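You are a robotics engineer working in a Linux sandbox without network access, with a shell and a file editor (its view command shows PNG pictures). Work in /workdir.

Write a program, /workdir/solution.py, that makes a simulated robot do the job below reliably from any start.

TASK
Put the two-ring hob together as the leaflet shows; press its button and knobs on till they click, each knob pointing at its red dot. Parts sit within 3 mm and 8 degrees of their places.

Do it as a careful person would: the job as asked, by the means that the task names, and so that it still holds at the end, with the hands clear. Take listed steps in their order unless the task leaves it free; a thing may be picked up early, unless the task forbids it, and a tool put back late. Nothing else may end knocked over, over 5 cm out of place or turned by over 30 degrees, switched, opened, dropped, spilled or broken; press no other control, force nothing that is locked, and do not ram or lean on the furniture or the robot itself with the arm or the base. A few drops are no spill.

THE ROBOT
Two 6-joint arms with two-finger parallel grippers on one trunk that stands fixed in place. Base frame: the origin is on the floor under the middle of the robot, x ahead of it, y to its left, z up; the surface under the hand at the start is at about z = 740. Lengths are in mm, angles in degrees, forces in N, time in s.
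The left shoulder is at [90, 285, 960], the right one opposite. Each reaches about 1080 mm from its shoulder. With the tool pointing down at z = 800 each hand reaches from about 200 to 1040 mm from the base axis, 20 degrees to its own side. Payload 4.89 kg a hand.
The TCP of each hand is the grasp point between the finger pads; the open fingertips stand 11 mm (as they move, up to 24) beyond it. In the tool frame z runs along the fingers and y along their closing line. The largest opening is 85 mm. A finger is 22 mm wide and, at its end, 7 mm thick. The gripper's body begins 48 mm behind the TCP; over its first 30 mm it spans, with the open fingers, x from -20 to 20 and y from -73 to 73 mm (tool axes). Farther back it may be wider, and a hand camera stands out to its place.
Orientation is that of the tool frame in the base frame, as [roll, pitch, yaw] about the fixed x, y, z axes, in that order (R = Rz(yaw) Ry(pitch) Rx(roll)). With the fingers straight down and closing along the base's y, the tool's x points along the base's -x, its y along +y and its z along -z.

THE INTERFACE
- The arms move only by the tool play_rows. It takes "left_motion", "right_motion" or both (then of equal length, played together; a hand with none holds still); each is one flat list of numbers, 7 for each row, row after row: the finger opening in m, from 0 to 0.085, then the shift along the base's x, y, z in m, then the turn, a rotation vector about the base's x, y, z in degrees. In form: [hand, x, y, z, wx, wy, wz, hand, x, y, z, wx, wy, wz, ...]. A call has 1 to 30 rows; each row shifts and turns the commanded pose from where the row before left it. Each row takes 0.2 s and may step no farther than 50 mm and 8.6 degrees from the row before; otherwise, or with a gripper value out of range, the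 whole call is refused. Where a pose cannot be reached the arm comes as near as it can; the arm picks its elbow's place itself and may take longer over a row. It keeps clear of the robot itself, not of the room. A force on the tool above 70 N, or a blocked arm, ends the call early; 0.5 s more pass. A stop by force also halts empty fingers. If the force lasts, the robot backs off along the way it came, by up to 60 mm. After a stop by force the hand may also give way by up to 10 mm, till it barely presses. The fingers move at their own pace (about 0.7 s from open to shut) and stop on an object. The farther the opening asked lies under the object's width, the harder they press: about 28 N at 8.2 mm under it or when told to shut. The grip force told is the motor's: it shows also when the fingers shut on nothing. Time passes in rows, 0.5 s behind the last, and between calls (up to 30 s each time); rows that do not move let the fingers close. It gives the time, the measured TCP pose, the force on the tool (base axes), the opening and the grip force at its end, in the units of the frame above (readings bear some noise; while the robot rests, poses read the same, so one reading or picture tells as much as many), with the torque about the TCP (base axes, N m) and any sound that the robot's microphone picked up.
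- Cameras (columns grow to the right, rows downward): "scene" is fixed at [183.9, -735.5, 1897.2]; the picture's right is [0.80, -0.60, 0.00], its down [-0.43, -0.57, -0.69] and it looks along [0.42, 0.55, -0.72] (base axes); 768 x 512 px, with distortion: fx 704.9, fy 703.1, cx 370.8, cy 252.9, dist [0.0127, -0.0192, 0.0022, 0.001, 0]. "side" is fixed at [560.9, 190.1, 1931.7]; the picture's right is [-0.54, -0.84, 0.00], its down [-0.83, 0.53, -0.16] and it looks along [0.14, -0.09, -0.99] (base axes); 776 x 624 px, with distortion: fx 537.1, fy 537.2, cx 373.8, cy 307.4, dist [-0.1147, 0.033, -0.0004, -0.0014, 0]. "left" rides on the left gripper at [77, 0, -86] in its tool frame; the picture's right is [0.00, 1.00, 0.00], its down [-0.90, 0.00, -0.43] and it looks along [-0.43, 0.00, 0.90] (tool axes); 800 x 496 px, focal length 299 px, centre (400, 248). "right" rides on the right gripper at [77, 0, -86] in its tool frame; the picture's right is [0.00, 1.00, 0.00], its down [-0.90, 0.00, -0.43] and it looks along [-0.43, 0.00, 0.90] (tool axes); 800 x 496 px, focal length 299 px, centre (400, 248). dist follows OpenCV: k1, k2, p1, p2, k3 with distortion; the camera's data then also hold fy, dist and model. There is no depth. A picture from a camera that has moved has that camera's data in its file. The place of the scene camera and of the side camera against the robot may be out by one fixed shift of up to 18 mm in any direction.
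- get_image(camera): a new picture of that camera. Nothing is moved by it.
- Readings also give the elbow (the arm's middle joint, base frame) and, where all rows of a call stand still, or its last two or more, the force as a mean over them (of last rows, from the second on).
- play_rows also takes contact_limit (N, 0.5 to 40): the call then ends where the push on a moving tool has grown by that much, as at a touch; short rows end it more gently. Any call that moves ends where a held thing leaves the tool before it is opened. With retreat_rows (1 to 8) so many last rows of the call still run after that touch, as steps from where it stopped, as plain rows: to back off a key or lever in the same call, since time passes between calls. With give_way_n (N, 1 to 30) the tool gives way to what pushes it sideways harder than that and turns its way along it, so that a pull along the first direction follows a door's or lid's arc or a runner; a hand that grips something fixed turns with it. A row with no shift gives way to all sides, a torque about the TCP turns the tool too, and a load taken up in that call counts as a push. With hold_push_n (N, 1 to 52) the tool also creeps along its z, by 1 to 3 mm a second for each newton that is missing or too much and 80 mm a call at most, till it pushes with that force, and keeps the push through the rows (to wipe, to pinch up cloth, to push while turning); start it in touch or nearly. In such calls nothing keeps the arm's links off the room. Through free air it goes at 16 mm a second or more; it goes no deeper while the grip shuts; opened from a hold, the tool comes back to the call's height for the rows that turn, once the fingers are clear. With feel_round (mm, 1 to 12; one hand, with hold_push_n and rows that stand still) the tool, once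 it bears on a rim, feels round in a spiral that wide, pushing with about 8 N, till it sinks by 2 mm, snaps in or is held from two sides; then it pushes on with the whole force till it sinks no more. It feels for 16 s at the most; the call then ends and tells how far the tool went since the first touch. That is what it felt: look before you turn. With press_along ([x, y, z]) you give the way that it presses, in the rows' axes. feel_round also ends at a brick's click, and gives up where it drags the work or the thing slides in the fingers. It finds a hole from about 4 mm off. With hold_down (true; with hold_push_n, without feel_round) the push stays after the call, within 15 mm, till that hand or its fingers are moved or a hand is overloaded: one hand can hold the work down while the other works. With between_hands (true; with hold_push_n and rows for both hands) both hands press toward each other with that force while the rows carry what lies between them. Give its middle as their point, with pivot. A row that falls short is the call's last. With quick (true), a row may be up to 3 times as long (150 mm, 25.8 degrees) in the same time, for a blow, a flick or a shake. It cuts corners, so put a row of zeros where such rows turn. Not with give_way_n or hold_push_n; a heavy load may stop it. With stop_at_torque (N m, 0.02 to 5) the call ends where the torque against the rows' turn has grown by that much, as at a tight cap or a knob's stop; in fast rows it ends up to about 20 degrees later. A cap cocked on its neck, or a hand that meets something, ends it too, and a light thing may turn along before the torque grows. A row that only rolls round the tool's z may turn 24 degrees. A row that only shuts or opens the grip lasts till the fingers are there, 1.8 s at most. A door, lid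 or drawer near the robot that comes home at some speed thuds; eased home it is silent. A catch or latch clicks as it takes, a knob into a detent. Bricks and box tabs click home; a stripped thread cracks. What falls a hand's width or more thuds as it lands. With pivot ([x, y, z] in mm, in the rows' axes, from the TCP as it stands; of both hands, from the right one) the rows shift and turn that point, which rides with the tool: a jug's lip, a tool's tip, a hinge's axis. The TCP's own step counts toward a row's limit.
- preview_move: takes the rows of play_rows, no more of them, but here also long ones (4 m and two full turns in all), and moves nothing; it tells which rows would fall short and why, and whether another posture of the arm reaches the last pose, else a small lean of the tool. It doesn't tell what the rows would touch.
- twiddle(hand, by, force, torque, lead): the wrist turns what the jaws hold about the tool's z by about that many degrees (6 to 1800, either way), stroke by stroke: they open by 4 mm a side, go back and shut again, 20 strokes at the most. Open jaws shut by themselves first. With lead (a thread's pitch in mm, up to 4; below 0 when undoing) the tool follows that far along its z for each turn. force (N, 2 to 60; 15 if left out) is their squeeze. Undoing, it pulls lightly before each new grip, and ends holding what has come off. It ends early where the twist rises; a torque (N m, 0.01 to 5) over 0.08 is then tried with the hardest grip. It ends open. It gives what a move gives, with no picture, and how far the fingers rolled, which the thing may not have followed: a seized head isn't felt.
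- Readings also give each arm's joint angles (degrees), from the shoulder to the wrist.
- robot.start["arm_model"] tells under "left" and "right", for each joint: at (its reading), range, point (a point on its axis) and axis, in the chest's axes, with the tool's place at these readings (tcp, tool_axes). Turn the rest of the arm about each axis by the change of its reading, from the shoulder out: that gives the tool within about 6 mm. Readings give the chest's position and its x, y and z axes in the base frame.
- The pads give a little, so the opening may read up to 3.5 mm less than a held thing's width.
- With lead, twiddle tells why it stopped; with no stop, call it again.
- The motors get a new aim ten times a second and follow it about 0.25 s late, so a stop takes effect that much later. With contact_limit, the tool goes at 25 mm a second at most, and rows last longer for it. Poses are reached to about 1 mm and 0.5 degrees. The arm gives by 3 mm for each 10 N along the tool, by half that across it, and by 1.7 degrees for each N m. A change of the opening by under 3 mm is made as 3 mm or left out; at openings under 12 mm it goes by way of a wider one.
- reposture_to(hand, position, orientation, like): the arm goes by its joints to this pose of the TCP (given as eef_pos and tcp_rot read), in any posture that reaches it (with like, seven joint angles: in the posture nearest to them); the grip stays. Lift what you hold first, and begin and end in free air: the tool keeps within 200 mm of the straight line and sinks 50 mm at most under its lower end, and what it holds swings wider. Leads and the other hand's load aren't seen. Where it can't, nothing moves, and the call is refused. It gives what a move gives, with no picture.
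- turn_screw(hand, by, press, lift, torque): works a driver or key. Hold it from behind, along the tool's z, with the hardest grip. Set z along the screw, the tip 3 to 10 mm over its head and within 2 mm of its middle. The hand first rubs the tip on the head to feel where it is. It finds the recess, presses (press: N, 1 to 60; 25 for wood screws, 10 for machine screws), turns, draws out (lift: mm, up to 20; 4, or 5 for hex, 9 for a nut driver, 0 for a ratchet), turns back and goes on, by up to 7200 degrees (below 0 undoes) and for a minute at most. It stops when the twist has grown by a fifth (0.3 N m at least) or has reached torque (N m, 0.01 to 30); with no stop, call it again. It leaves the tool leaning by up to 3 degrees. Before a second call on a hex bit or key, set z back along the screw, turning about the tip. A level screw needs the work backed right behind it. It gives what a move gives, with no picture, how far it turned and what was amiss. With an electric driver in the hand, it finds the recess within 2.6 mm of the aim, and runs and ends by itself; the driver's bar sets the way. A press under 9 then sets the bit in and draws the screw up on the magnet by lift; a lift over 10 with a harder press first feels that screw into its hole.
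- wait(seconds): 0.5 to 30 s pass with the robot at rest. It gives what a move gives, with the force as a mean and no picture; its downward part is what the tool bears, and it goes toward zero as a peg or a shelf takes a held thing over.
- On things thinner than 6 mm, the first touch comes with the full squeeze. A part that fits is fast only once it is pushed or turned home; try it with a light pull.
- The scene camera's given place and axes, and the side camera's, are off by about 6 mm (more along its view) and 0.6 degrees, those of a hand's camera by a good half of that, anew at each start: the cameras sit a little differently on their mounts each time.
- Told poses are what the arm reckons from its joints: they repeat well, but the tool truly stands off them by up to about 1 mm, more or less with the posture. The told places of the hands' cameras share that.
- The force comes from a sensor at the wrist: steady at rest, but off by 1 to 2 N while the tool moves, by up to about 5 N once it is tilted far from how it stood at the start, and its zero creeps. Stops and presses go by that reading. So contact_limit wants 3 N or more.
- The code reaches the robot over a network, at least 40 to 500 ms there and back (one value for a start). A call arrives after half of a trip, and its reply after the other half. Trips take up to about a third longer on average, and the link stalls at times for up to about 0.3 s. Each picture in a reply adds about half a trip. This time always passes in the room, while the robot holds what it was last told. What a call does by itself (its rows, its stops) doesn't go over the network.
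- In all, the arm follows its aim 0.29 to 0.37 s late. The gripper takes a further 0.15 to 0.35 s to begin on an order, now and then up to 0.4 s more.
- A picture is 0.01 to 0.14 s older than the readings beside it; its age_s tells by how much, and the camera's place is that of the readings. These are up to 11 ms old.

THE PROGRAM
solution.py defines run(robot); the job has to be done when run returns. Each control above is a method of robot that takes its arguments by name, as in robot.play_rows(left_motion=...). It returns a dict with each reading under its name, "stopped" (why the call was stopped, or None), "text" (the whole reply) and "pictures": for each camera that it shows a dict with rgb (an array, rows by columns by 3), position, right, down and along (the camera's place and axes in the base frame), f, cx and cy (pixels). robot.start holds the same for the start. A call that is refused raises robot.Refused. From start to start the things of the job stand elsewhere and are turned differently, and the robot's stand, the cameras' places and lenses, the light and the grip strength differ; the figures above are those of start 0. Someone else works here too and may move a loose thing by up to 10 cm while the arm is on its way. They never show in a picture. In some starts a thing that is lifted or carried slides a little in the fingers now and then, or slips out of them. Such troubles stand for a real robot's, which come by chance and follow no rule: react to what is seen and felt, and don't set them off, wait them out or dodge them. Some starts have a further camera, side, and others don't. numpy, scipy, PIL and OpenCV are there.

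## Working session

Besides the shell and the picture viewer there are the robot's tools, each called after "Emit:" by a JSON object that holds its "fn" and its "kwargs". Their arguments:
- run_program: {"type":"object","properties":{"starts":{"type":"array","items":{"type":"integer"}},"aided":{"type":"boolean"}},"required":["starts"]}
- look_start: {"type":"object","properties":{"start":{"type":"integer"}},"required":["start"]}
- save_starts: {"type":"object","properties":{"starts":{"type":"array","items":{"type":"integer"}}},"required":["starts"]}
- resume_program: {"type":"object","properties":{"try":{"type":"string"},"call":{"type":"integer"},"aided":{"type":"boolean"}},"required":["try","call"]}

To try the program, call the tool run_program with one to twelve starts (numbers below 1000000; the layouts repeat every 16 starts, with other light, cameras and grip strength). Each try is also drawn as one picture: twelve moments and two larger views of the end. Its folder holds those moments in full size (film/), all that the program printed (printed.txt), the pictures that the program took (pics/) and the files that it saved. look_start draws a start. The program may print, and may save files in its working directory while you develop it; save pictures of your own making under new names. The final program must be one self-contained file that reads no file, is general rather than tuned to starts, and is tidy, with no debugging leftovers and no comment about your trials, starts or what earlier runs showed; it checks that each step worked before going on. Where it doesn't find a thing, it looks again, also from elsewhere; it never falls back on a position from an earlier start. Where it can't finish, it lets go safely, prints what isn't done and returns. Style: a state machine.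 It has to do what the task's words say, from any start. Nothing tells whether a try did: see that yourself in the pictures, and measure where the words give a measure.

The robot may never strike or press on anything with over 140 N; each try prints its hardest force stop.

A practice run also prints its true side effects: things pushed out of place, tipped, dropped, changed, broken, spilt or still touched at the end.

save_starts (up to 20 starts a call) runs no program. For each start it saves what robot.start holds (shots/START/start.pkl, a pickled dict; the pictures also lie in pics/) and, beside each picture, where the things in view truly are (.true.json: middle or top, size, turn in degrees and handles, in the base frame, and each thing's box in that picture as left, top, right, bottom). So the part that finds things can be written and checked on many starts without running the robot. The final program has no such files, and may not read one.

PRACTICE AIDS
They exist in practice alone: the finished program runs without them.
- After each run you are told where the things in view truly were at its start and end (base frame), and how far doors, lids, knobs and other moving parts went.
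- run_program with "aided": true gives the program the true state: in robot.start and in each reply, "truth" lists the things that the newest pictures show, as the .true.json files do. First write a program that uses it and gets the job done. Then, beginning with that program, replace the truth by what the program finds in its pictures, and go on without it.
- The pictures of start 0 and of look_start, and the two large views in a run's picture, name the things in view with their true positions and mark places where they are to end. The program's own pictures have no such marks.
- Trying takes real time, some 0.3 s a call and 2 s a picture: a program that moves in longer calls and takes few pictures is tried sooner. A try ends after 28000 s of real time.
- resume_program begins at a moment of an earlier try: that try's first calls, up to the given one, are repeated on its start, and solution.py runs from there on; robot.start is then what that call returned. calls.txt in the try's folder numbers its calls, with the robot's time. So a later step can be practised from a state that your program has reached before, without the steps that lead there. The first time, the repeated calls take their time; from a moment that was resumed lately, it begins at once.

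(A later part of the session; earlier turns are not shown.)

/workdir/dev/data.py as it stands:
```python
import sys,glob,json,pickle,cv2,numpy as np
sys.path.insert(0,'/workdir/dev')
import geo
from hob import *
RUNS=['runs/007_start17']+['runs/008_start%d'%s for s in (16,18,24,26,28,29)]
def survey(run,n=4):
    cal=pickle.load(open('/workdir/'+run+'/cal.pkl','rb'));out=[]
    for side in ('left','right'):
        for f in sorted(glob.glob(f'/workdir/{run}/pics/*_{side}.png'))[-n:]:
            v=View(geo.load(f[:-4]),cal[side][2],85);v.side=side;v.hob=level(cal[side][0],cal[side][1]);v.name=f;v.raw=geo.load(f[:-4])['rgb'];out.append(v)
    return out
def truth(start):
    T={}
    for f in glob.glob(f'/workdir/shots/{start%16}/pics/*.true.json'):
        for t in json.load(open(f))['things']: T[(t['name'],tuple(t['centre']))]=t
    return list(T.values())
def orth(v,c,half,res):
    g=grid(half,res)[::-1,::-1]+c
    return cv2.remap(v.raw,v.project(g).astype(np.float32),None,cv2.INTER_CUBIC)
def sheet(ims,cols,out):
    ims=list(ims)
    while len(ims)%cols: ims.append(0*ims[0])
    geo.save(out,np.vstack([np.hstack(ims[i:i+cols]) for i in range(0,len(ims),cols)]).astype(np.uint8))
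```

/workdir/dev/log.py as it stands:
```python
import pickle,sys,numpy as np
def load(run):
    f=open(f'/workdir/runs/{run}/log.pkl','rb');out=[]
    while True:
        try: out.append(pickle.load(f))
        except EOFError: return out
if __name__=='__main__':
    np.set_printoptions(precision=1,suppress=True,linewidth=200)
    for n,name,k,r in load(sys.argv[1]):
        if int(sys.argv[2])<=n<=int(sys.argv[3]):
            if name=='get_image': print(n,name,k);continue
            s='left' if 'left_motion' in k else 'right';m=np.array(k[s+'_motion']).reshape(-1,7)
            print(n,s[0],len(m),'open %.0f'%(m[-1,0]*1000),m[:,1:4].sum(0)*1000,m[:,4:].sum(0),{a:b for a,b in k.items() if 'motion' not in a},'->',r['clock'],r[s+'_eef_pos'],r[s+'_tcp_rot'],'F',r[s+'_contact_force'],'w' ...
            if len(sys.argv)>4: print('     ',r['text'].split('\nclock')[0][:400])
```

Emit:
{"fn": "run_program", "kwargs": {"starts": [37,38,39,40,41,42]}}

```text
start 37: the program ran to its end; ended at 660 s after 422 calls; force stops 0; side effects: none; picture: runs/024_start37/film.png
truly, at the start (base frame, mm): drip dish middle [617.0, 270.0, 747.0], turned -104.0 degrees; large burner middle [841.0, -284.0, 753.0], turned -80.0 degrees; large flame ring middle [912.0, 319.0, 747.0], turned 43.0 degrees; large burner cap middle [573.0, -324.0, 747.0], turned -91.0 degrees; pan support middle [783.0, 319.0, 775.0], turned 93.0 degrees; knob collar middle [644.0, 414.0, 744.0], turned -160.0 degrees; drip dish middle [597.0, -442.0, 747.0], turned -86.0 degrees; small burner middle [862.0, 192.0, 753.0], turned 142.0 degrees; small flame ring middle [739.0, -285.0, 747.0], turned -83.0 degrees; small burner cap middle [543.0, -66.0, 747.0], turned -39.0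 degrees; pan support middle [781.0, -424.0, 775.0], turned 84.0 degrees; knob collar middle [598.0, -255.0, 744.0], turned 6.0 degrees; gas knob middle [611.0, -29.0, 754.0], turned -88.0 degrees; gas knob middle [600.0, -136.0, 754.0], turned 62.0 degrees; igniter button middle [569.0, 87.0, 748.0], turned 71.0 degrees; two-ring hob middle [772.0, -45.0, 786.0], turned -90.0 degrees
truly, at the end (base frame, mm): drip dish middle [789.0, 52.0, 817.0], turned -114.0 degrees; large burner middle [788.0, 52.0, 827.0], turned -59.0 degrees; large flame ring middle [789.0, 51.0, 843.0], turned 23.0 degrees; large burner cap middle [788.0, 51.0, 852.0], turned -61.0 degrees; pan support middle [788.0, 51.0, 837.0], turned 90.0 degrees; knob collar middle [684.0, 27.0, 814.0], turned 171.0 degrees; drip dish middle [789.0, -141.0, 817.0], turned -66.0 degrees; small burner middle [789.0, -141.0, 827.0], turned 123.0 degrees; small flame ring middle [789.0, -141.0, 843.0], turned -73.0 degrees; small burner cap middle [788.0, -140.0, 852.0], turned -49.0 degrees; pan support middle [788.0, -141.0, 837.0], turned 90.0 degrees; knob collar middle [684.0, -116.0, 814.0], turned 16.0 degrees; gas knob middle [684.0, 27.0, 833.0], turned -91.0 degrees; gas knob middle [684.0, -117.0, 833.0], turned -89.0 degrees; igniter button middle [684.0, -45.0, 819.0], turned 70.0 degrees; spray face middle [730.0, 680.0, 833.0], turned -90.0 degrees
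The hob is put together.

start 38: the program ran to its end; ended at 888 s after 457 calls; force stops 0; side effects: none; picture: runs/024_start38/film.png
truly, at the start (base frame, mm): drip dish middle [604.0, 486.0, 747.0], turned -157.0 degrees; large burner middle [874.0, -266.0, 753.0], turned 31.0 degrees; large flame ring middle [659.0, 355.0, 747.0], turned -110.0 degrees; large burner cap middle [544.0, -234.0, 747.0], turned -58.0 degrees; pan support middle [805.0, 452.0, 775.0], turned -87.0 degrees; knob collar middle [478.0, 142.0, 744.0], turned 0.0 degrees; drip dish middle [592.0, -353.0, 747.0], turned -177.0 degrees; small burner middle [855.0, 315.0, 753.0], turned 100.0 degrees; small flame ring middle [763.0, -216.0, 747.0], turned -9.0 degrees; small burner cap middle [555.0, 225.0, 747.0], turned 25.0 degrees; pan support middle [748.0, -337.0, 775.0], turned -91.0 degrees; knob collar middle [550.0, -135.0, 744.0], turned -19.0 degrees; gas knob middle [565.0, 113.0, 754.0], turned 176.0 degrees; gas knob middle [523.0, -46.0, 754.0], turned 149.0 degrees; igniter button middle [516.0, 38.0, 748.0], turned 30.0 degrees; two-ring hob middle [721.0, 55.0, 786.0], turned -90.0 degrees
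truly, at the end (base frame, mm): drip dish middle [738.0, 151.0, 817.0], turned 174.0 degrees; large burner middle [739.0, 152.0, 827.0], turned 60.0 degrees; large flame ring middle [738.0, 151.0, 843.0], turned -129.0 degrees; large burner cap middle [738.0, 151.0, 852.0], turned -28.0 degrees; pan support middle [739.0, 152.0, 837.0], turned -90.0 degrees; knob collar middle [635.0, 127.0, 814.0], turned 1.0 degrees; drip dish middle [738.0, -41.0, 817.0], turned -157.0 degrees; small burner middle [737.0, -41.0, 827.0], turned 71.0 degrees; small flame ring middle [738.0, -41.0, 843.0], turned 1.0 degrees; small burner cap middle [738.0, -41.0, 852.0], turned 5.0 degrees; pan support middle [738.0, -41.0, 837.0], turned -90.0 degrees; knob collar middle [634.0, -18.0, 814.0], turned -19.0 degrees; gas knob middle [634.0, 127.0, 833.0], turned -90.0 degrees; gas knob middle [634.0, -17.0, 833.0], turned -91.0 degrees; igniter button middle [634.0, 55.0, 819.0], turned 39.0 degrees; spray face middle [680.0, 780.0, 833.0], turned -90.0 degrees
The hob is put together.

start 39: the program ran to its end; ended at 675 s after 428 calls; force stops 0; side effects: none; picture: runs/024_start39/film.png
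truly, at the start (base frame, mm): drip dish middle [603.0, 424.0, 747.0], turned -84.0 degrees; large burner middle [772.0, -315.0, 753.0], turned -86.0 degrees; large flame ring middle [579.0, 169.0, 747.0], turned -45.0 degrees; large burner cap middle [675.0, -312.0, 747.0], turned -81.0 degrees; pan support middle [886.0, 291.0, 775.0], turned 13.0 degrees; knob collar middle [704.0, 185.0, 744.0], turned -160.0 degrees; drip dish middle [627.0, -448.0, 747.0], turned -126.0 degrees; small burner middle [672.0, 305.0, 753.0], turned -87.0 degrees; small flame ring middle [589.0, -190.0, 747.0], turned -61.0 degrees; small burner cap middle [714.0, 403.0, 747.0], turned 26.0 degrees; pan support middle [832.0, -442.0, 775.0], turned -176.0 degrees; knob collar middle [868.0, -327.0, 744.0], turned 66.0 degrees; gas knob middle [614.0, 19.0, 754.0], turned -97.0 degrees; gas knob middle [550.0, -121.0, 754.0], turned 88.0 degrees; igniter button middle [606.0, -72.0, 748.0], turned -154.0 degrees; two-ring hob middle [771.0, -45.0, 786.0], turned -90.0 degrees
truly, at the end (base frame, mm): drip dish middle [789.0, 51.0, 817.0], turned -113.0 degrees; large burner middle [788.0, 51.0, 827.0], turned -66.0 degrees; large flame ring middle [788.0, 52.0, 843.0], turned -45.0 degrees; large burner cap middle [788.0, 51.0, 852.0], turned -52.0 degrees; pan support middle [789.0, 51.0, 837.0], turned 0.0 degrees; knob collar middle [684.0, 27.0, 814.0], turned 159.0 degrees; drip dish middle [789.0, -140.0, 817.0], turned -106.0 degrees; small burner middle [788.0, -141.0, 827.0], turned -118.0 degrees; small flame ring middle [788.0, -141.0, 843.0], turned -60.0 degrees; small burner cap middle [788.0, -141.0, 852.0], turned -4.0 degrees; pan support middle [788.0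, -140.0, 837.0], turned 180.0 degrees; knob collar middle [684.0, -117.0, 814.0], turned 86.0 degrees; gas knob middle [684.0, 27.0, 833.0], turned -92.0 degrees; gas knob middle [684.0, -117.0, 833.0], turned -90.0 degrees; igniter button middle [684.0, -45.0, 819.0], turned -142.0 degrees; spray face middle [730.0, 680.0, 833.0], turned -90.0 degrees
left knob collar: the fingers didn't close on the part as planned
The hob is put together.

start 40: the program ran to its end; ended at 809 s after 422 calls; force stops 0; side effects: none; picture: runs/024_start40/film.png
truly, at the start (base frame, mm): drip dish middle [637.0, 327.0, 747.0], turned 31.0 degrees; large burner middle [915.0, -349.0, 753.0], turned -62.0 degrees; large flame ring middle [578.0, 149.0, 747.0], turned 69.0 degrees; large burner cap middle [674.0, -340.0, 747.0], turned 13.0 degrees; pan support middle [998.0, 304.0, 775.0], turned -97.0 degrees; knob collar middle [721.0, 158.0, 744.0], turned -117.0 degrees; drip dish middle [750.0, -476.0, 747.0], turned -78.0 degrees; small burner middle [917.0, 173.0, 753.0], turned 99.0 degrees; small flame ring middle [596.0, -223.0, 747.0], turned 10.0 degrees; small burner cap middle [830.0, 195.0, 747.0], turned 53.0 degrees; pan support middle [941.0, -500.0, 775.0], turned -113.0 degrees; knob collar middle [615.0, -440.0, 744.0], turned 100.0 degrees; gas knob middle [610.0, 50.0, 754.0], turned 128.0 degrees; gas knob middle [637.0, -142.0, 754.0], turned 64.0 degrees; igniter button middle [664.0, 46.0, 748.0], turned 174.0 degrees; two-ring hob middle [821.0, -95.0, 786.0], turned -90.0 degrees
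truly, at the end (base frame, mm): drip dish middle [839.0, 1.0, 817.0], turned 13.0 degrees; large burner middle [838.0, 1.0, 827.0], turned -42.0 degrees; large flame ring middle [838.0, 1.0, 843.0], turned 69.0 degrees; large burner cap middle [838.0, 1.0, 852.0], turned 33.0 degrees; pan support middle [838.0, 1.0, 837.0], turned -91.0 degrees; knob collar middle [734.0, -23.0, 814.0], turned -138.0 degrees; drip dish middle [838.0, -191.0, 817.0], turned -57.0 degrees; small burner middle [838.0, -191.0, 827.0], turned 79.0 degrees; small flame ring middle [839.0, -191.0, 843.0], turned 8.0 degrees; small burner cap middle [838.0, -190.0, 852.0], turned 32.0 degrees; pan support middle [838.0, -190.0, 837.0], turned -90.0 degrees; knob collar middle [734.0, -168.0, 814.0], turned 121.0 degrees; gas knob middle [734.0, -23.0, 833.0], turned -93.0 degrees; gas knob middle [734.0, -167.0, 833.0], turned -89.0 degrees; igniter button middle [734.0, -95.0, 819.0], turned 159.0 degrees; spray face middle [780.0, 630.0, 833.0], turned -90.0 degrees
The hob is put together.

start 41: the program ran to its end; ended at 1677 s after 876 calls; force stops 0; side effects: none; picture: runs/024_start41/film.png
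truly, at the start (base frame, mm): drip dish middle [693.0, 393.0, 747.0], turned -170.0 degrees; large burner middle [886.0, -301.0, 753.0], turned -178.0 degrees; large flame ring middle [795.0, 227.0, 747.0], turned 21.0 degrees; large burner cap middle [733.0, -288.0, 747.0], turned 158.0 degrees; pan support middle [953.0, 348.0, 775.0], turned -82.0 degrees; knob collar middle [583.0, 98.0, 744.0], turned 170.0 degrees; drip dish middle [638.0, -440.0, 747.0], turned -152.0 degrees; small burner middle [618.0, 236.0, 753.0], turned 156.0 degrees; small flame ring middle [650.0, -117.0, 747.0], turned -105.0 degrees; small burner cap middle [694.0, 251.0, 747.0], turned -4.0 degrees; pan support middle [859.0, -446.0, 775.0], turned -118.0 degrees; knob collar middle [626.0, -236.0, 744.0], turned -9.0 degrees; gas knob middle [613.0, -32.0, 754.0], turned 4.0 degrees; gas knob middle [578.0, -167.0, 754.0], turned -146.0 degrees; igniter button middle [670.0, -179.0, 748.0], turned 146.0 degrees; two-ring hob middle [821.0, -45.0, 786.0], turned -90.0 degrees
truly, at the end (base frame, mm): drip dish middle [838.0, 51.0, 817.0], turned 163.0 degrees; large burner middle [838.0, 51.0, 827.0], turned -162.0 degrees; large flame ring middle [839.0, 51.0, 843.0], turned 10.0 degrees; large burner cap middle [839.0, 50.0, 852.0], turned 176.0 degrees; pan support middle [901.0, 399.0, 776.0], turned -81.0 degrees; knob collar middle [583.0, 98.0, 744.0], turned 170.0 degrees; drip dish middle [839.0, -141.0, 817.0], turned -134.0 degrees; small burner middle [838.0, -140.0, 827.0], turned 126.0 degrees; small flame ring middle [838.0, -141.0, 843.0], turned -106.0 degrees; small burner cap middle [839.0, -141.0, 852.0], turned -34.0 degrees; pan support middle [838.0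, 51.0, 837.0], turned -90.0 degrees; knob collar middle [626.0, -236.0, 744.0], turned -9.0 degrees; gas knob middle [613.0, -32.0, 754.0], turned 4.0 degrees; gas knob middle [578.0, -167.0, 754.0], turned -146.0 degrees; igniter button middle [670.0, -179.0, 748.0], turned 146.0 degrees; spray face middle [780.0, 680.0, 833.0], turned -90.0 degrees
left drip dish: the part is no longer where it was
right drip dish: the right arm stopped in row 3 (right hand): the held thing left the tool; the commanded pose is now the measured one
large cap: the right arm stopped in row 12 (right hand): the held thing left the tool; the commanded pose is now the measured one
left pan support: the left arm stopped in row 4 (left hand): the held thing left the tool; the commanded pose is now the measured one
left pan support: the part is no longer where it was
left pan support: the part is no longer where it was
left pan support: the part is no longer where it was
left pan support: the part is no longer where it was
left pan support: the part is no longer where it was
left pan support: the part is no longer where it was
left pan support: the part is no longer where it was
left pan support: the part is no longer where it was
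left pan support: the part is no longer where it was
left pan support: the part is no longer where it was
right pan support: the part is no longer where it was
right pan support: the part is no longer where it was
right pan support: the part is no longer where it was
right pan support: the part is no longer where it was
right pan support: the part is no longer where it was
right pan support: the part is no longer where it was
right pan support: the part is no longer where it was
right pan support: the part is no longer where it was
right pan support: the part is no longer where it was
right pan support: the part is no longer where it was
right pan support: no grasp of the part is free
right pan support: the part is no longer where it was
right pan support: the part is no longer where it was
right pan support: the part is no longer where it was
right pan support: the part is no longer where it was
right pan support: the part is no longer where it was
Not done: right pan support, left knob collar, right knob collar, left knob, right knob, igniter button

start 42: the program ran to its end; ended at 946 s after 577 calls; force stops 0; side effects: none; picture: runs/024_start42/film.png
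truly, at the start (base frame, mm): drip dish middle [696.0, 236.0, 747.0], turned 175.0 degrees; large burner middle [1021.0, -356.0, 753.0], turned -178.0 degrees; large flame ring middle [886.0, 158.0, 747.0], turned 78.0 degrees; large burner cap middle [752.0, -361.0, 747.0], turned -148.0 degrees; pan support middle [879.0, 311.0, 775.0], turned -87.0 degrees; knob collar middle [669.0, 20.0, 744.0], turned -114.0 degrees; drip dish middle [684.0, -493.0, 747.0], turned -81.0 degrees; small burner middle [969.0, 151.0, 753.0], turned 61.0 degrees; small flame ring middle [897.0, -361.0, 747.0], turned -176.0 degrees; small burner cap middle [701.0, 107.0, 747.0], turned -2.0 degrees; pan support middle [986.0, -501.0, 775.0], turned 16.0 degrees; knob collar middle [677.0, -194.0, 744.0], turned 169.0 degrees; gas knob middle [619.0, -43.0, 754.0], turned 92.0 degrees; gas knob middle [651.0, -118.0, 754.0], turned 112.0 degrees; igniter button middle [701.0, -93.0, 748.0], turned 69.0 degrees; two-ring hob middle [871.0, -95.0, 786.0], turned -90.0 degrees
truly, at the end (base frame, mm): drip dish middle [889.0, 2.0, 817.0], turned 167.0 degrees; large burner middle [888.0, 1.0, 827.0], turned -158.0 degrees; large flame ring middle [889.0, 2.0, 843.0], turned 68.0 degrees; large burner cap middle [888.0, 1.0, 852.0], turned -128.0 degrees; pan support middle [888.0, 1.0, 837.0], turned -90.0 degrees; knob collar middle [785.0, -23.0, 814.0], turned -114.0 degrees; drip dish middle [888.0, -191.0, 817.0], turned -61.0 degrees; small burner middle [888.0, -190.0, 827.0], turned 55.0 degrees; small flame ring middle [888.0, -191.0, 843.0], turned -165.0 degrees; small burner cap middle [888.0, -192.0, 852.0], turned -22.0 degrees; pan support middle [888.0, -191.0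, 837.0], turned 1.0 degrees; knob collar middle [783.0, -167.0, 814.0], turned 164.0 degrees; gas knob middle [784.0, -23.0, 833.0], turned -90.0 degrees; gas knob middle [784.0, -167.0, 833.0], turned -92.0 degrees; igniter button middle [784.0, -95.0, 819.0], turned 67.0 degrees; spray face middle [830.0, 630.0, 833.0], turned -90.0 degrees
left drip dish: the left arm stopped in row 5 (left hand): the held thing left the tool; the commanded pose is now the measured one
small burner: the left arm stopped in row 3 (left hand): the held thing left the tool; the commanded pose is now the measured one
small burner: the left arm stopped in row 1 (left hand): the held thing left the tool; the commanded pose is now the measured one
small burner: the grasp is no longer free
small burner: the hand met something on its way down
small flame ring: the right arm stopped in row 4 (right hand): the held thing left the tool; the commanded pose is now the measured one
The hob is put together.
```

```bash
cd /workdir; grep -n "" runs/024_start41/dev.txt | sed -n '/left pan support/,$p' | head -70 | cut -c1-200; cat src/5_parts.py
```

```text
136:[531 #312] left pan support left  yaw -36.76 -45.1 tilt 20 20 cost 0.91
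137:[542 #317]    seen [-0.4  0.3  0. ] -0.18 0.85 0.96
138:[549 #322]    grip 7.9 moved [-0.  -0.4 -0.2] 0.96 miss [-0.   0.8 -0.2]
139:[553 #324] TROUBLE the left arm stopped in row 4 (left hand): the held thing left the tool; the commanded pose is now the measured one
140:[574 #340] NOTE suspect [900.9 400.  766.9] 2 0.88 -> [901.  399.7 767. ] 2 0.79 372
141:[574 #340] left pan support left  yaw -41.6 -45.0 tilt 20 20 cost 0.96
142:[589 #345]    seen [-0.1 -0.1  0. ] -0.7 0.51 0.96
143:[589 #345] TROUBLE the part is no longer where it was
144:[611 #361] NOTE suspect [901.1 399.8 766.3] 2 0.71 -> [901.1 399.6 767. ] 2 0.8 386
145:[611 #361] left pan support left  yaw -41.69 -45.0 tilt 0 0 cost 1.86
146:[622 #364]    seen [-0.6 -0.2  0. ] -0.76 0.41 0.98
147:[622 #364] TROUBLE the part is no longer where it was
148:[644 #380] NOTE suspect [901.3 399.8 766.3] 2 0.73 -> [901.  399.6 767. ] 2 0.79 366
149:[644 #380] left pan support left  yaw -311.62 -315.0 tilt 20 20 cost 2.26
150:[660 #383]    seen [0.1 0.2 0. ] -0.48 0.51 0.96
151:[660 #383] TROUBLE the part is no longer where it was
152:[692 #400] NOTE suspect [901.2 399.9 766.1] 2 0.73 -> [901. 400. 767.] 2 0.79 369
153:[692 #400] left pan support left  yaw -311.62 -315.0 tilt 35 35 cost 3.21
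154:[710 #404]    seen [0.6 0.1 0. ] -1.16 0.48 0.94
155:[710 #404] TROUBLE the part is no longer where it was
156:[744 #423] NOTE suspect [901.3 399.8 766.4] 2 0.74 -> [901.  399.8 767.1] 2 0.79 368
157:[744 #423] left pan support left  yaw -311.7 -315.0 tilt 0 0 cost 3.3
158:[759 #426]    seen [-0.3 -0.5  0. ] -0.73 0.47 0.98
159:[759 #426] TROUBLE the part is no longer where it was
160:[792 #443] NOTE suspect [901.2 400.  766.6] 2 0.77 -> [901.  399.9 766.9] 2 0.79 373
161:[792 #443] left pan support left  yaw -221.67 -315.0 tilt 0 0 cost 3.39
162:[805 #446]    seen [ 0.2 -0.3  0. ] 0.09 0.5 0.98
163:[805 #446] TROUBLE the part is no longer where it was
164:[834 #462] NOTE suspect [901.2 399.7 766.1] 2 0.76 -> [900.9 399.8 766.9] 2 0.8 384
165:[834 #462] left pan support left  yaw -131.65 -135.0 tilt -10 -10 cost 4.88
166:[845 #465]    seen [0.5 1.2 0. ] 2.9 0.41 0.85
167:[845 #465] TROUBLE the part is no longer where it was
168:[874 #483] NOTE suspect [901.5 399.6 766.2] 2 0.73 -> [901.1 399.8 766.9] 2 0.81 397
169:[874 #483] left pan support left STAGE yaw -41.62 -60.0 tilt -20 -20 cost 1.8
170:[885 #486]    seen [-1.2  1.8  0. ] -0.73 0.4 0.86
171:[885 #486] TROUBLE the part is no longer where it was
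172:[908 #502] NOTE suspect [901.1 399.8 766.4] 2 0.7 -> [901.1 399.8 767. ] 2 0.79 378
173:[908 #502] left pan support left STAGE yaw -221.68 -240.0 tilt -20 -20 cost 2.5
174:[922 #505]    seen [ 0.8 -0.7  0. ] -0.4 0.38 0.86
175:[922 #505] TROUBLE the part is no longer where it was
176:[948 #521] NOTE suspect [901.3 400.1 766.5] 2 0.75 -> [900.9 399.9 767.1] 2 0.78 362
177:[948 #521] left pan support left STAGE yaw -131.63 -150.0 tilt -30 -30 cost 3.08
178:[959 #524]    seen [1.6 2.9 0. ] 0.84 0.38 0.76
179:[959 #524] TROUBLE the part is no longer where it was
180:[990 #542] NOTE suspect [901.5 399.8 766.4] 2 0.7 -> [900.9 399.9 767. ] 2 0.8 381
181:[990 #542] left pan support right  yaw 16.69 45.0 tilt 20 20 cost 1.04
182:[1009 #547]    seen [ 0.1 -0.3  0. ] 0.36 0.87 0.96
183:[1016 #552]    grip 7.9 moved [0.1 0.3 0. ] 0.88 miss [-0.3  0.4  0.2]
184:[1026 #557]    in hand [-0.5 -0.2 -0.2] [ 0.3  0.2 -0. ] 0.78 0.83 7.9
185:[1026 #557]    hob [-0.4  0.1  0.2] -0.0 1.0
186:[1030 #559]    stage [ -0.4   0.4 -18.1]
187:[1031 #560]    stage [  0.2  -0.5 -14.9]
188:[1032 #561]    stage [ -0.2   1.  -11. ]
189:[1035 #562]    touch at [0.4 0.2 0.4] [-0.3 -0.4 -1.8] True 
190:[1035 #563]    in hand [-0.   0.3 -0.1] [ 0.1 -0.   0. ] 0.86 0.83 7.9
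191:[1035 #563]    hob [-0.3 -0.2 -0. ] 0.0 0.99
192:[1035 #563]    seated [0.4 0.3 0.7] [ 0.1 -0.   0. ] 0.29
193:[1038 #566]    hob [-0.3  0.2  0.1] 0.01 1.0
194:[1038 #566]    placed [0.5 0.3 0.1] [ 0.2  0.1 -0. ] 45.31 0.95
195:[1038 #566] right pan support left  yaw -41.71 -45.1 tilt 10 10 cost 0.44
196:[1049 #571]    seen [-0.  -0.5  0. ] -0.74 0.53 0.98
197:[1049 #571] TROUBLE the part is no longer where it was
198:[1072 #587] NOTE suspect [901.3 399.8 766. ] 2 0.75 -> [900.9 399.8 767.2] 2 0.78 360
199:[1072 #587] right pan support left  yaw -41.59 -45.0 tilt 28 28 cost 1.34
200:[1087 #592]    seen [ 0.5 -0.6  0. ] -0.06 0.51 0.96
201:[1087 #592] TROUBLE the part is no longer where it was
202:[1110 #608] NOTE suspect [901.4 400.  766.5] 2 0.76 -> [901.  399.9 767.2] 2 0.79 376
203:[1110 #608] right pan support left  yaw -311.62 -45.0 tilt 10 10 cost 4.6
204:[1126 #611]    seen [ 0.2 -0.3  0. ] -0.89 0.55 0.98
205:[1126 #611] TROUBLE the part is no longer where it was
# ---------------------------------------------------------------- finding the parts

SEEN = 0.55     # the share of its edges by which a part is known where it is expected
SURE = 0.7      # the share by which it is known there whatever its colour seems to be


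@dataclass(eq=False)
class Part:
    """A part as it was last seen: the shares of its edge points that matched and were in sight, and their count."""
    kind: Kind
    frame: Frame
    share: float = 1.0
    in_sight: float = 1.0
    count: int = 0

    @property
    def merit(self):
        """Grows with how much of the picture the part explains."""
        return self.share ** 2 * (self.in_sight * sum(24 + abs(rim[0]) for rim in self.kind.rims)) ** 0.5

    @property
    def evidence(self):
        """By how much its matching edges outweigh the others; for choosing between ways in which it may lie."""
        return self.count * (self.share - 0.55)

    @property
    def fallen(self):
        """Whether it has to be stood up before it can be fitted."""
        return self.frame.tilt > (50 if self.kind in (DISH, SUPPORT) else 25)

    @property
    def stranded(self):
        """Whether it lies so that the fingers can't stand it up."""
        return self.fallen and self.kind in (DISH, SUPPORT)

    @property
    def middle(self):
        return self.frame(self.kind.waist * UP)

    def gap(self, points):
        q = self.frame.local(points)
        if self.kind is SUPPORT:
            level_part = np.sort(abs(q[..., :2]))[..., ::-1]
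            folded = np.concatenate([level_part, q[..., 2:]], -1)
            return np.min([box_gap(folded, *BAR), box_gap(folded, LEG[0] * (1, 1, 0), LEG[1]),
                           ring_gap(q, 69.5, 30, 62, 21)], 0)
        if self.kind is DISH:
            return np.min([ring_gap(q, 58, 2), ring_gap(q, 58, 10, 49), ring_gap(q, 22, 15.4)], 0)
        return ring_gap(q, self.kind.radius, self.kind.height)

    def pieces(self):
        """The corners of convex bodies that together cover the part."""
        kind = self.kind
        if kind is not SUPPORT:
            rounds = [circle(radius, z, 8 + int(radius / 2)) for radius, z in kind.section]
            return [self.frame(np.vstack(rounds + [circle(4.4, kind.height, 8)]))]
        leg = np.vstack([corners(LEG), vec(66, 0, 0), vec(70, 0, 45)])
        arc = corners(((61, -14, 21), (69.5, 14, 30)))
        return ([self.frame(piece @ turn(yaw * UP)) for piece in (corners(BAR), leg) for yaw in QUARTERS]
                + [self.frame(arc @ turn(yaw * UP)) for yaw in np.arange(0, 360, 22.5)])

    def points(self):
        return np.vstack(self.pieces())


def wall_edges(eye, radius, top, foot, polarity):
    """A round wall's outline from the eye: its foot where it faces the eye, else its top."""
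    edges = round_edge(abs(radius), top, int(24 + abs(radius)), polarity * int(np.sign(radius)))
    facing = np.sign(radius) * ((eye - edges.points) * edges.points)[:, :2].sum(1) > 0
    edges.points[facing, 2] = foot
    return edges


def box_edges(eye, box, yaw, polarity):
    """The outline from the eye of a box that is turned about the part's axis."""
    axes = turn(yaw * UP)
    eye, bounds = eye @ axes, np.array(box)
    faces = [(a, s, (eye[a] - bounds[s, a]) * (2 * s - 1) > 0) for a in range(3) for s in (0, 1)]
    outline = []
    for (a, s, seen), (b, t, also_seen) in itertools.permutations(faces, 2):
        if a != b and seen and not also_seen:
            ends = bounds.copy()
            ends[:, a], ends[:, b] = bounds[s, a], bounds[t, b]
            along = np.cross(np.eye(3)[a] * (2 * s - 1), np.eye(3)[b] * (2 * t - 1))
            outline.append(straight_edge(*ends[::int(along.sum())] @ axes.T, 3, polarity))
    return joined(outline)


def plate_edges(eye):
    """The hob's holes, its red dots and those edges of its plate that hide its sides."""
    border = box_edges(eye, BODY, 0, -1)[::3]
    rims = [round_edge(radius, 0, 12, 1) for radius in MARK_RADII]
    return joined([border[border.points[:, 2] == 0]]
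                  + [replace(rim, points=rim.points + mark) for rim, mark in zip(rims, MARKS)])


def standing_edges(kind, eye):
    """The edges that a standing part shows most plainly to an eye above it."""
    pieces = [wall_edges(eye, *rim, int(kind is SUPPORT)) for rim in kind.rims]
    if kind is SUPPORT:
        pieces += [box_edges(eye, box, yaw, 1) for box in (BAR, LEG) for yaw in QUARTERS]
    if kind is KNOB:
        pieces.append(box_edges(eye, POINTER, 0, -1))
    return joined(pieces)


@functools.lru_cache(None)
def section_picture(kind):
    """The inside of a part's section, at four pixels to the millimetre."""
    return cv2.erode(cv2.fillPoly(np.zeros((160, 300), np.uint8), [np.int32(4 * np.array(kind.section)) + 4], 1), None)


def solid_edges(kind, eye):
    """All edges of a part's body that are open to an eye on any side, evenly spaced as the eye sees them."""
    pieces = [round_edge(radius, z, int(3 * radius)) for radius, z in kind.section if radius]
    if kind is KNOB:
        pieces.append(box_edges(eye, FIN, 0, 0))
    for (radius, low), (other, high) in zip(kind.section, kind.section[1:]):
        if radius == other and high > low and radius < norm(eye[:2]):
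            grazed = np.degrees(np.arccos(radius / norm(eye[:2])))
            pieces += [straight_edge(foot + low * UP, foot + high * UP, 2)
                       for foot in radius * heading(bearing(eye) + vec(grazed, -grazed))]
    edges = joined(pieces)
    sight = unit(eye - edges.points)
    rays = edges.points + np.arange(1.0, 2 * kind.radius, 1.5)[:, None, None] * sight
    inside = sample(section_picture(kind), 4 * np.stack([norm(rays[..., :2]), rays[..., 2]], -1) + 4)
    if kind is KNOB:
        inside |= box_gap(rays, *FIN) < -0.3
    is_open = ~inside.any(0) & (abs((edges.tangents * sight).sum(1)) < 0.8)
    cells = np.round((sight[is_open] @ turn(leaning(unit(eye))))[:, :2] * norm(eye) / 3) @ (1, 1000)
    return edges[is_open][np.unique(cells, return_index=True)[1]]


def edge_field(view, places, step):
    """The picture's edges on a level grid, as complex numbers up to 1 whose angle is twice that of their normals."""
    uv = view.project(places)
    tone = sample(view.tone, uv)
    slope = cv2.Sobel(tone, -1, 0, 1, scale=1 / 8) + 1j * cv2.Sobel(tone, -1, 1, 0, scale=1 / 8)
    doubled = (slope ** 2).sum(-1)
    return doubled * cv2.erode(sample(view.free, uv), None) / (abs(doubled) + 2 * step ** 2)


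def match(edges, pattern):
    """How well a pattern of such edges agrees with a field of them, at each of its places."""
    return sum(cv2.filter2D(np.float32(half(edges)), -1, half(pattern), borderType=cv2.BORDER_CONSTANT)
               for half in (np.real, np.imag))


def roundness(view, places, step, rims):
    """For each place on a grid: how well the picture's edges run along these rims around it, up to 1."""
    score = 0
    for radius, top, _ in rims:
        offsets = grid(abs(radius) + 2 * step, step)
        ring = np.maximum(0, 1 - abs(norm(offsets) - abs(radius)) / (1.3 * step))
        pattern = ring / ring.sum() * np.exp(2j * np.radians(bearing(offsets)))
        score = score + match(edge_field(view, places + top * UP, step), pattern)
    return score / len(rims)


def has_finish(view, kind, frame, strict=True):
    """Whether the colour of the part's face, taken against the ground around it, suits its kind.

    Only a part that stands level on the table can strictly be told from the wood: steel mirrors what is near.
    """
    face = view.colours(frame(circle(*kind.face)))
    ground = view.colours(frame.p + np.vstack([circle(kind.radius + gap) for gap in (8, 14, 20)]))
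    if len(face) < 5 or len(ground) < 5:
        return False
    red, green, blue = np.log((np.median(face, 0) + 8) / (np.percentile(ground, 65, axis=0) + 8))
    return {"steel": green > -0.35 and blue - red > 0.15 or not strict,
            "black": green < (0.1 if kind is SUPPORT else -0.1) and (blue - red > 0.1 or not strict),
            "brass": green - red > -0.3 and (blue - red < 0.1 or green > 0.3),
            "red": green - red < -0.35}[kind.finish]


def with_yaw(view, kind, frame):
    """The frame turned about its axis to where the knob's white mark or the support's bars are seen."""
    if not kind.period:
        return frame
    yaws = np.arange(0, kind.period, 2.0)
    if kind is KNOB:
        spokes, sign = np.linspace(4, 14, 8)[:, None] * heading(yaws)[:, None] + kind.height * UP, 1
    else:
        bars = heading(yaws[:, None, None] + np.arange(0, 360, 90)[:, None]) * np.linspace(32, 66, 12)[:, None]
        spokes, sign = bars.reshape(len(yaws), -1, 3) + 67 * UP, -1
    tone = sample(view.tone, view.project(frame(spokes))).mean((1, 2))
    return frame @ level(np.zeros(3), yaws[np.argmax(sign * tone)])


def fit_part(views, kind, start, shift, sink=0.0, lean=0.0, reaches=(3, 2, 1.5), solid=False):
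    """The part fitted to pictures from a start that may be off sideways, in height and in lean."""
    solid = solid or Part(kind, start).fallen
    outline = functools.partial(solid_edges if solid else standing_edges, kind)
    freedom = [shift, shift, sink, lean, lean, lean if solid else 5 * bool(kind.period)]
    frame, share, count = fit_edges(views, outline, start, freedom, reaches)
    total = sum(len(outline(frame.local(view.camera.p))) for view in views)
    return Part(kind, frame, share / (0.75 if kind is SUPPORT else 1), count / total, count)


def fit_nearby(view, part, loosely):
    """The part fitted afresh to a picture that shows it within a few millimetres of its known place."""
    def fit_from(shift):
        return fit_part([view], part.kind, part.frame.shifted(shift), 3, loosely, loosely, (6, 3, 1.5))

    first = fit_from(0)
    return first if first.share > 0.8 else max([first, *map(fit_from, circle(2.5, 0, 6))], key=lambda fit: fit.share)


def fit_held(view, kind, tool, held):
    """The part in the fingers, also where it has slid or pivoted between the pads."""
    as_taken = fit_part([view], kind, tool @ held, 1, 1, 2, (5, 3, 1.5))
    if as_taken.share > 0.8:
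        return as_taken
    pad = vec(0, 0, tip_reach(kind.width) - 5)
    guesses = [tool @ Frame(pad + (x, 0, z), turn([0, angle, 0])) @ Frame(-pad) @ held
               for angle in (0, -6, 6, -13, 13, -22, 22) for x, z in ((0, 0), (0, 4), (0, 8), (-5, 2), (5, 2))]
    moved = max((fit_part([view], kind, guess, 3, 3, 4, (8, 5, 3, 1.5)) for guess in guesses), key=lambda fit: fit.merit)
    return moved if moved.share > as_taken.share + 0.12 else as_taken


def fit_hanging_support(view, upright):
    """A support that leans because some of its legs hang over the table's edge."""
    ring, fits = upright(28 * UP), []
    for tilt, way in itertools.product((9, 18), range(0, 360, 45)):
        drop = 45 * np.sin(np.radians(tilt))
        centre = ring + (ring - view.camera.p) * drop / (view.camera.p[2] - ring[2])
        start = Frame(centre, turn(tilt * heading(way))) @ Frame(-28 * UP)
        fits.append(fit_part([view], SUPPORT, with_yaw(view, SUPPORT, start), 5, 5, 5, (8, 6, 4, 2, 1.5)))
    return max(fits, key=lambda part: part.share)


def overlap(a, b):
    return norm((a.frame.p - b.frame.p)[:2]) < 0.85 * (a.kind.radius + b.kind.radius) - 30 * (SUPPORT in (a.kind, b.kind))


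def find_parts(view, kinds, centre, reach):
    """The parts of these kinds that stand within reach of centre, at its height."""
    step = float(np.clip(view.pixel_size(centre), 0.7, 1.2))
    found = []
    for kind in kinds:
        places = centre + grid(reach + kind.radius, step)
        score = roundness(view, places, step, kind.rims)
        score[norm(places - centre) > reach] = 0
        for peak in peaks(score, 0.2 if kind is SUPPORT else 0.35, 15, 3 if kind is SUPPORT else 8):
            part = fit_part([view], kind, with_yaw(view, kind, Frame(places[peak])), 3)
            if kind is SUPPORT and part.share < 0.7 and part.in_sight > 0.6 and not any(
                    overlap(part, other) for other in found):
                part = max(part, fit_hanging_support(view, part.frame), key=lambda fit: fit.share)
            if part.share > 0.7 and part.share * part.in_sight > 0.5 and has_finish(view, kind, part.frame):
                found.append(part)
    kept = []
    for part in sorted(found, key=lambda part: -part.merit):
        if not any(overlap(part, other) for other in kept):
            kept.append(part)
    return kept
```

```bash
cd /workdir/dev; python3 shots.py 024_start41:345 024_start41:340 && ls ../v | head
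```

```text
a.png
b.png
c.png
leaf.png
side0.png
side1.png
side2.png
side3.png
```

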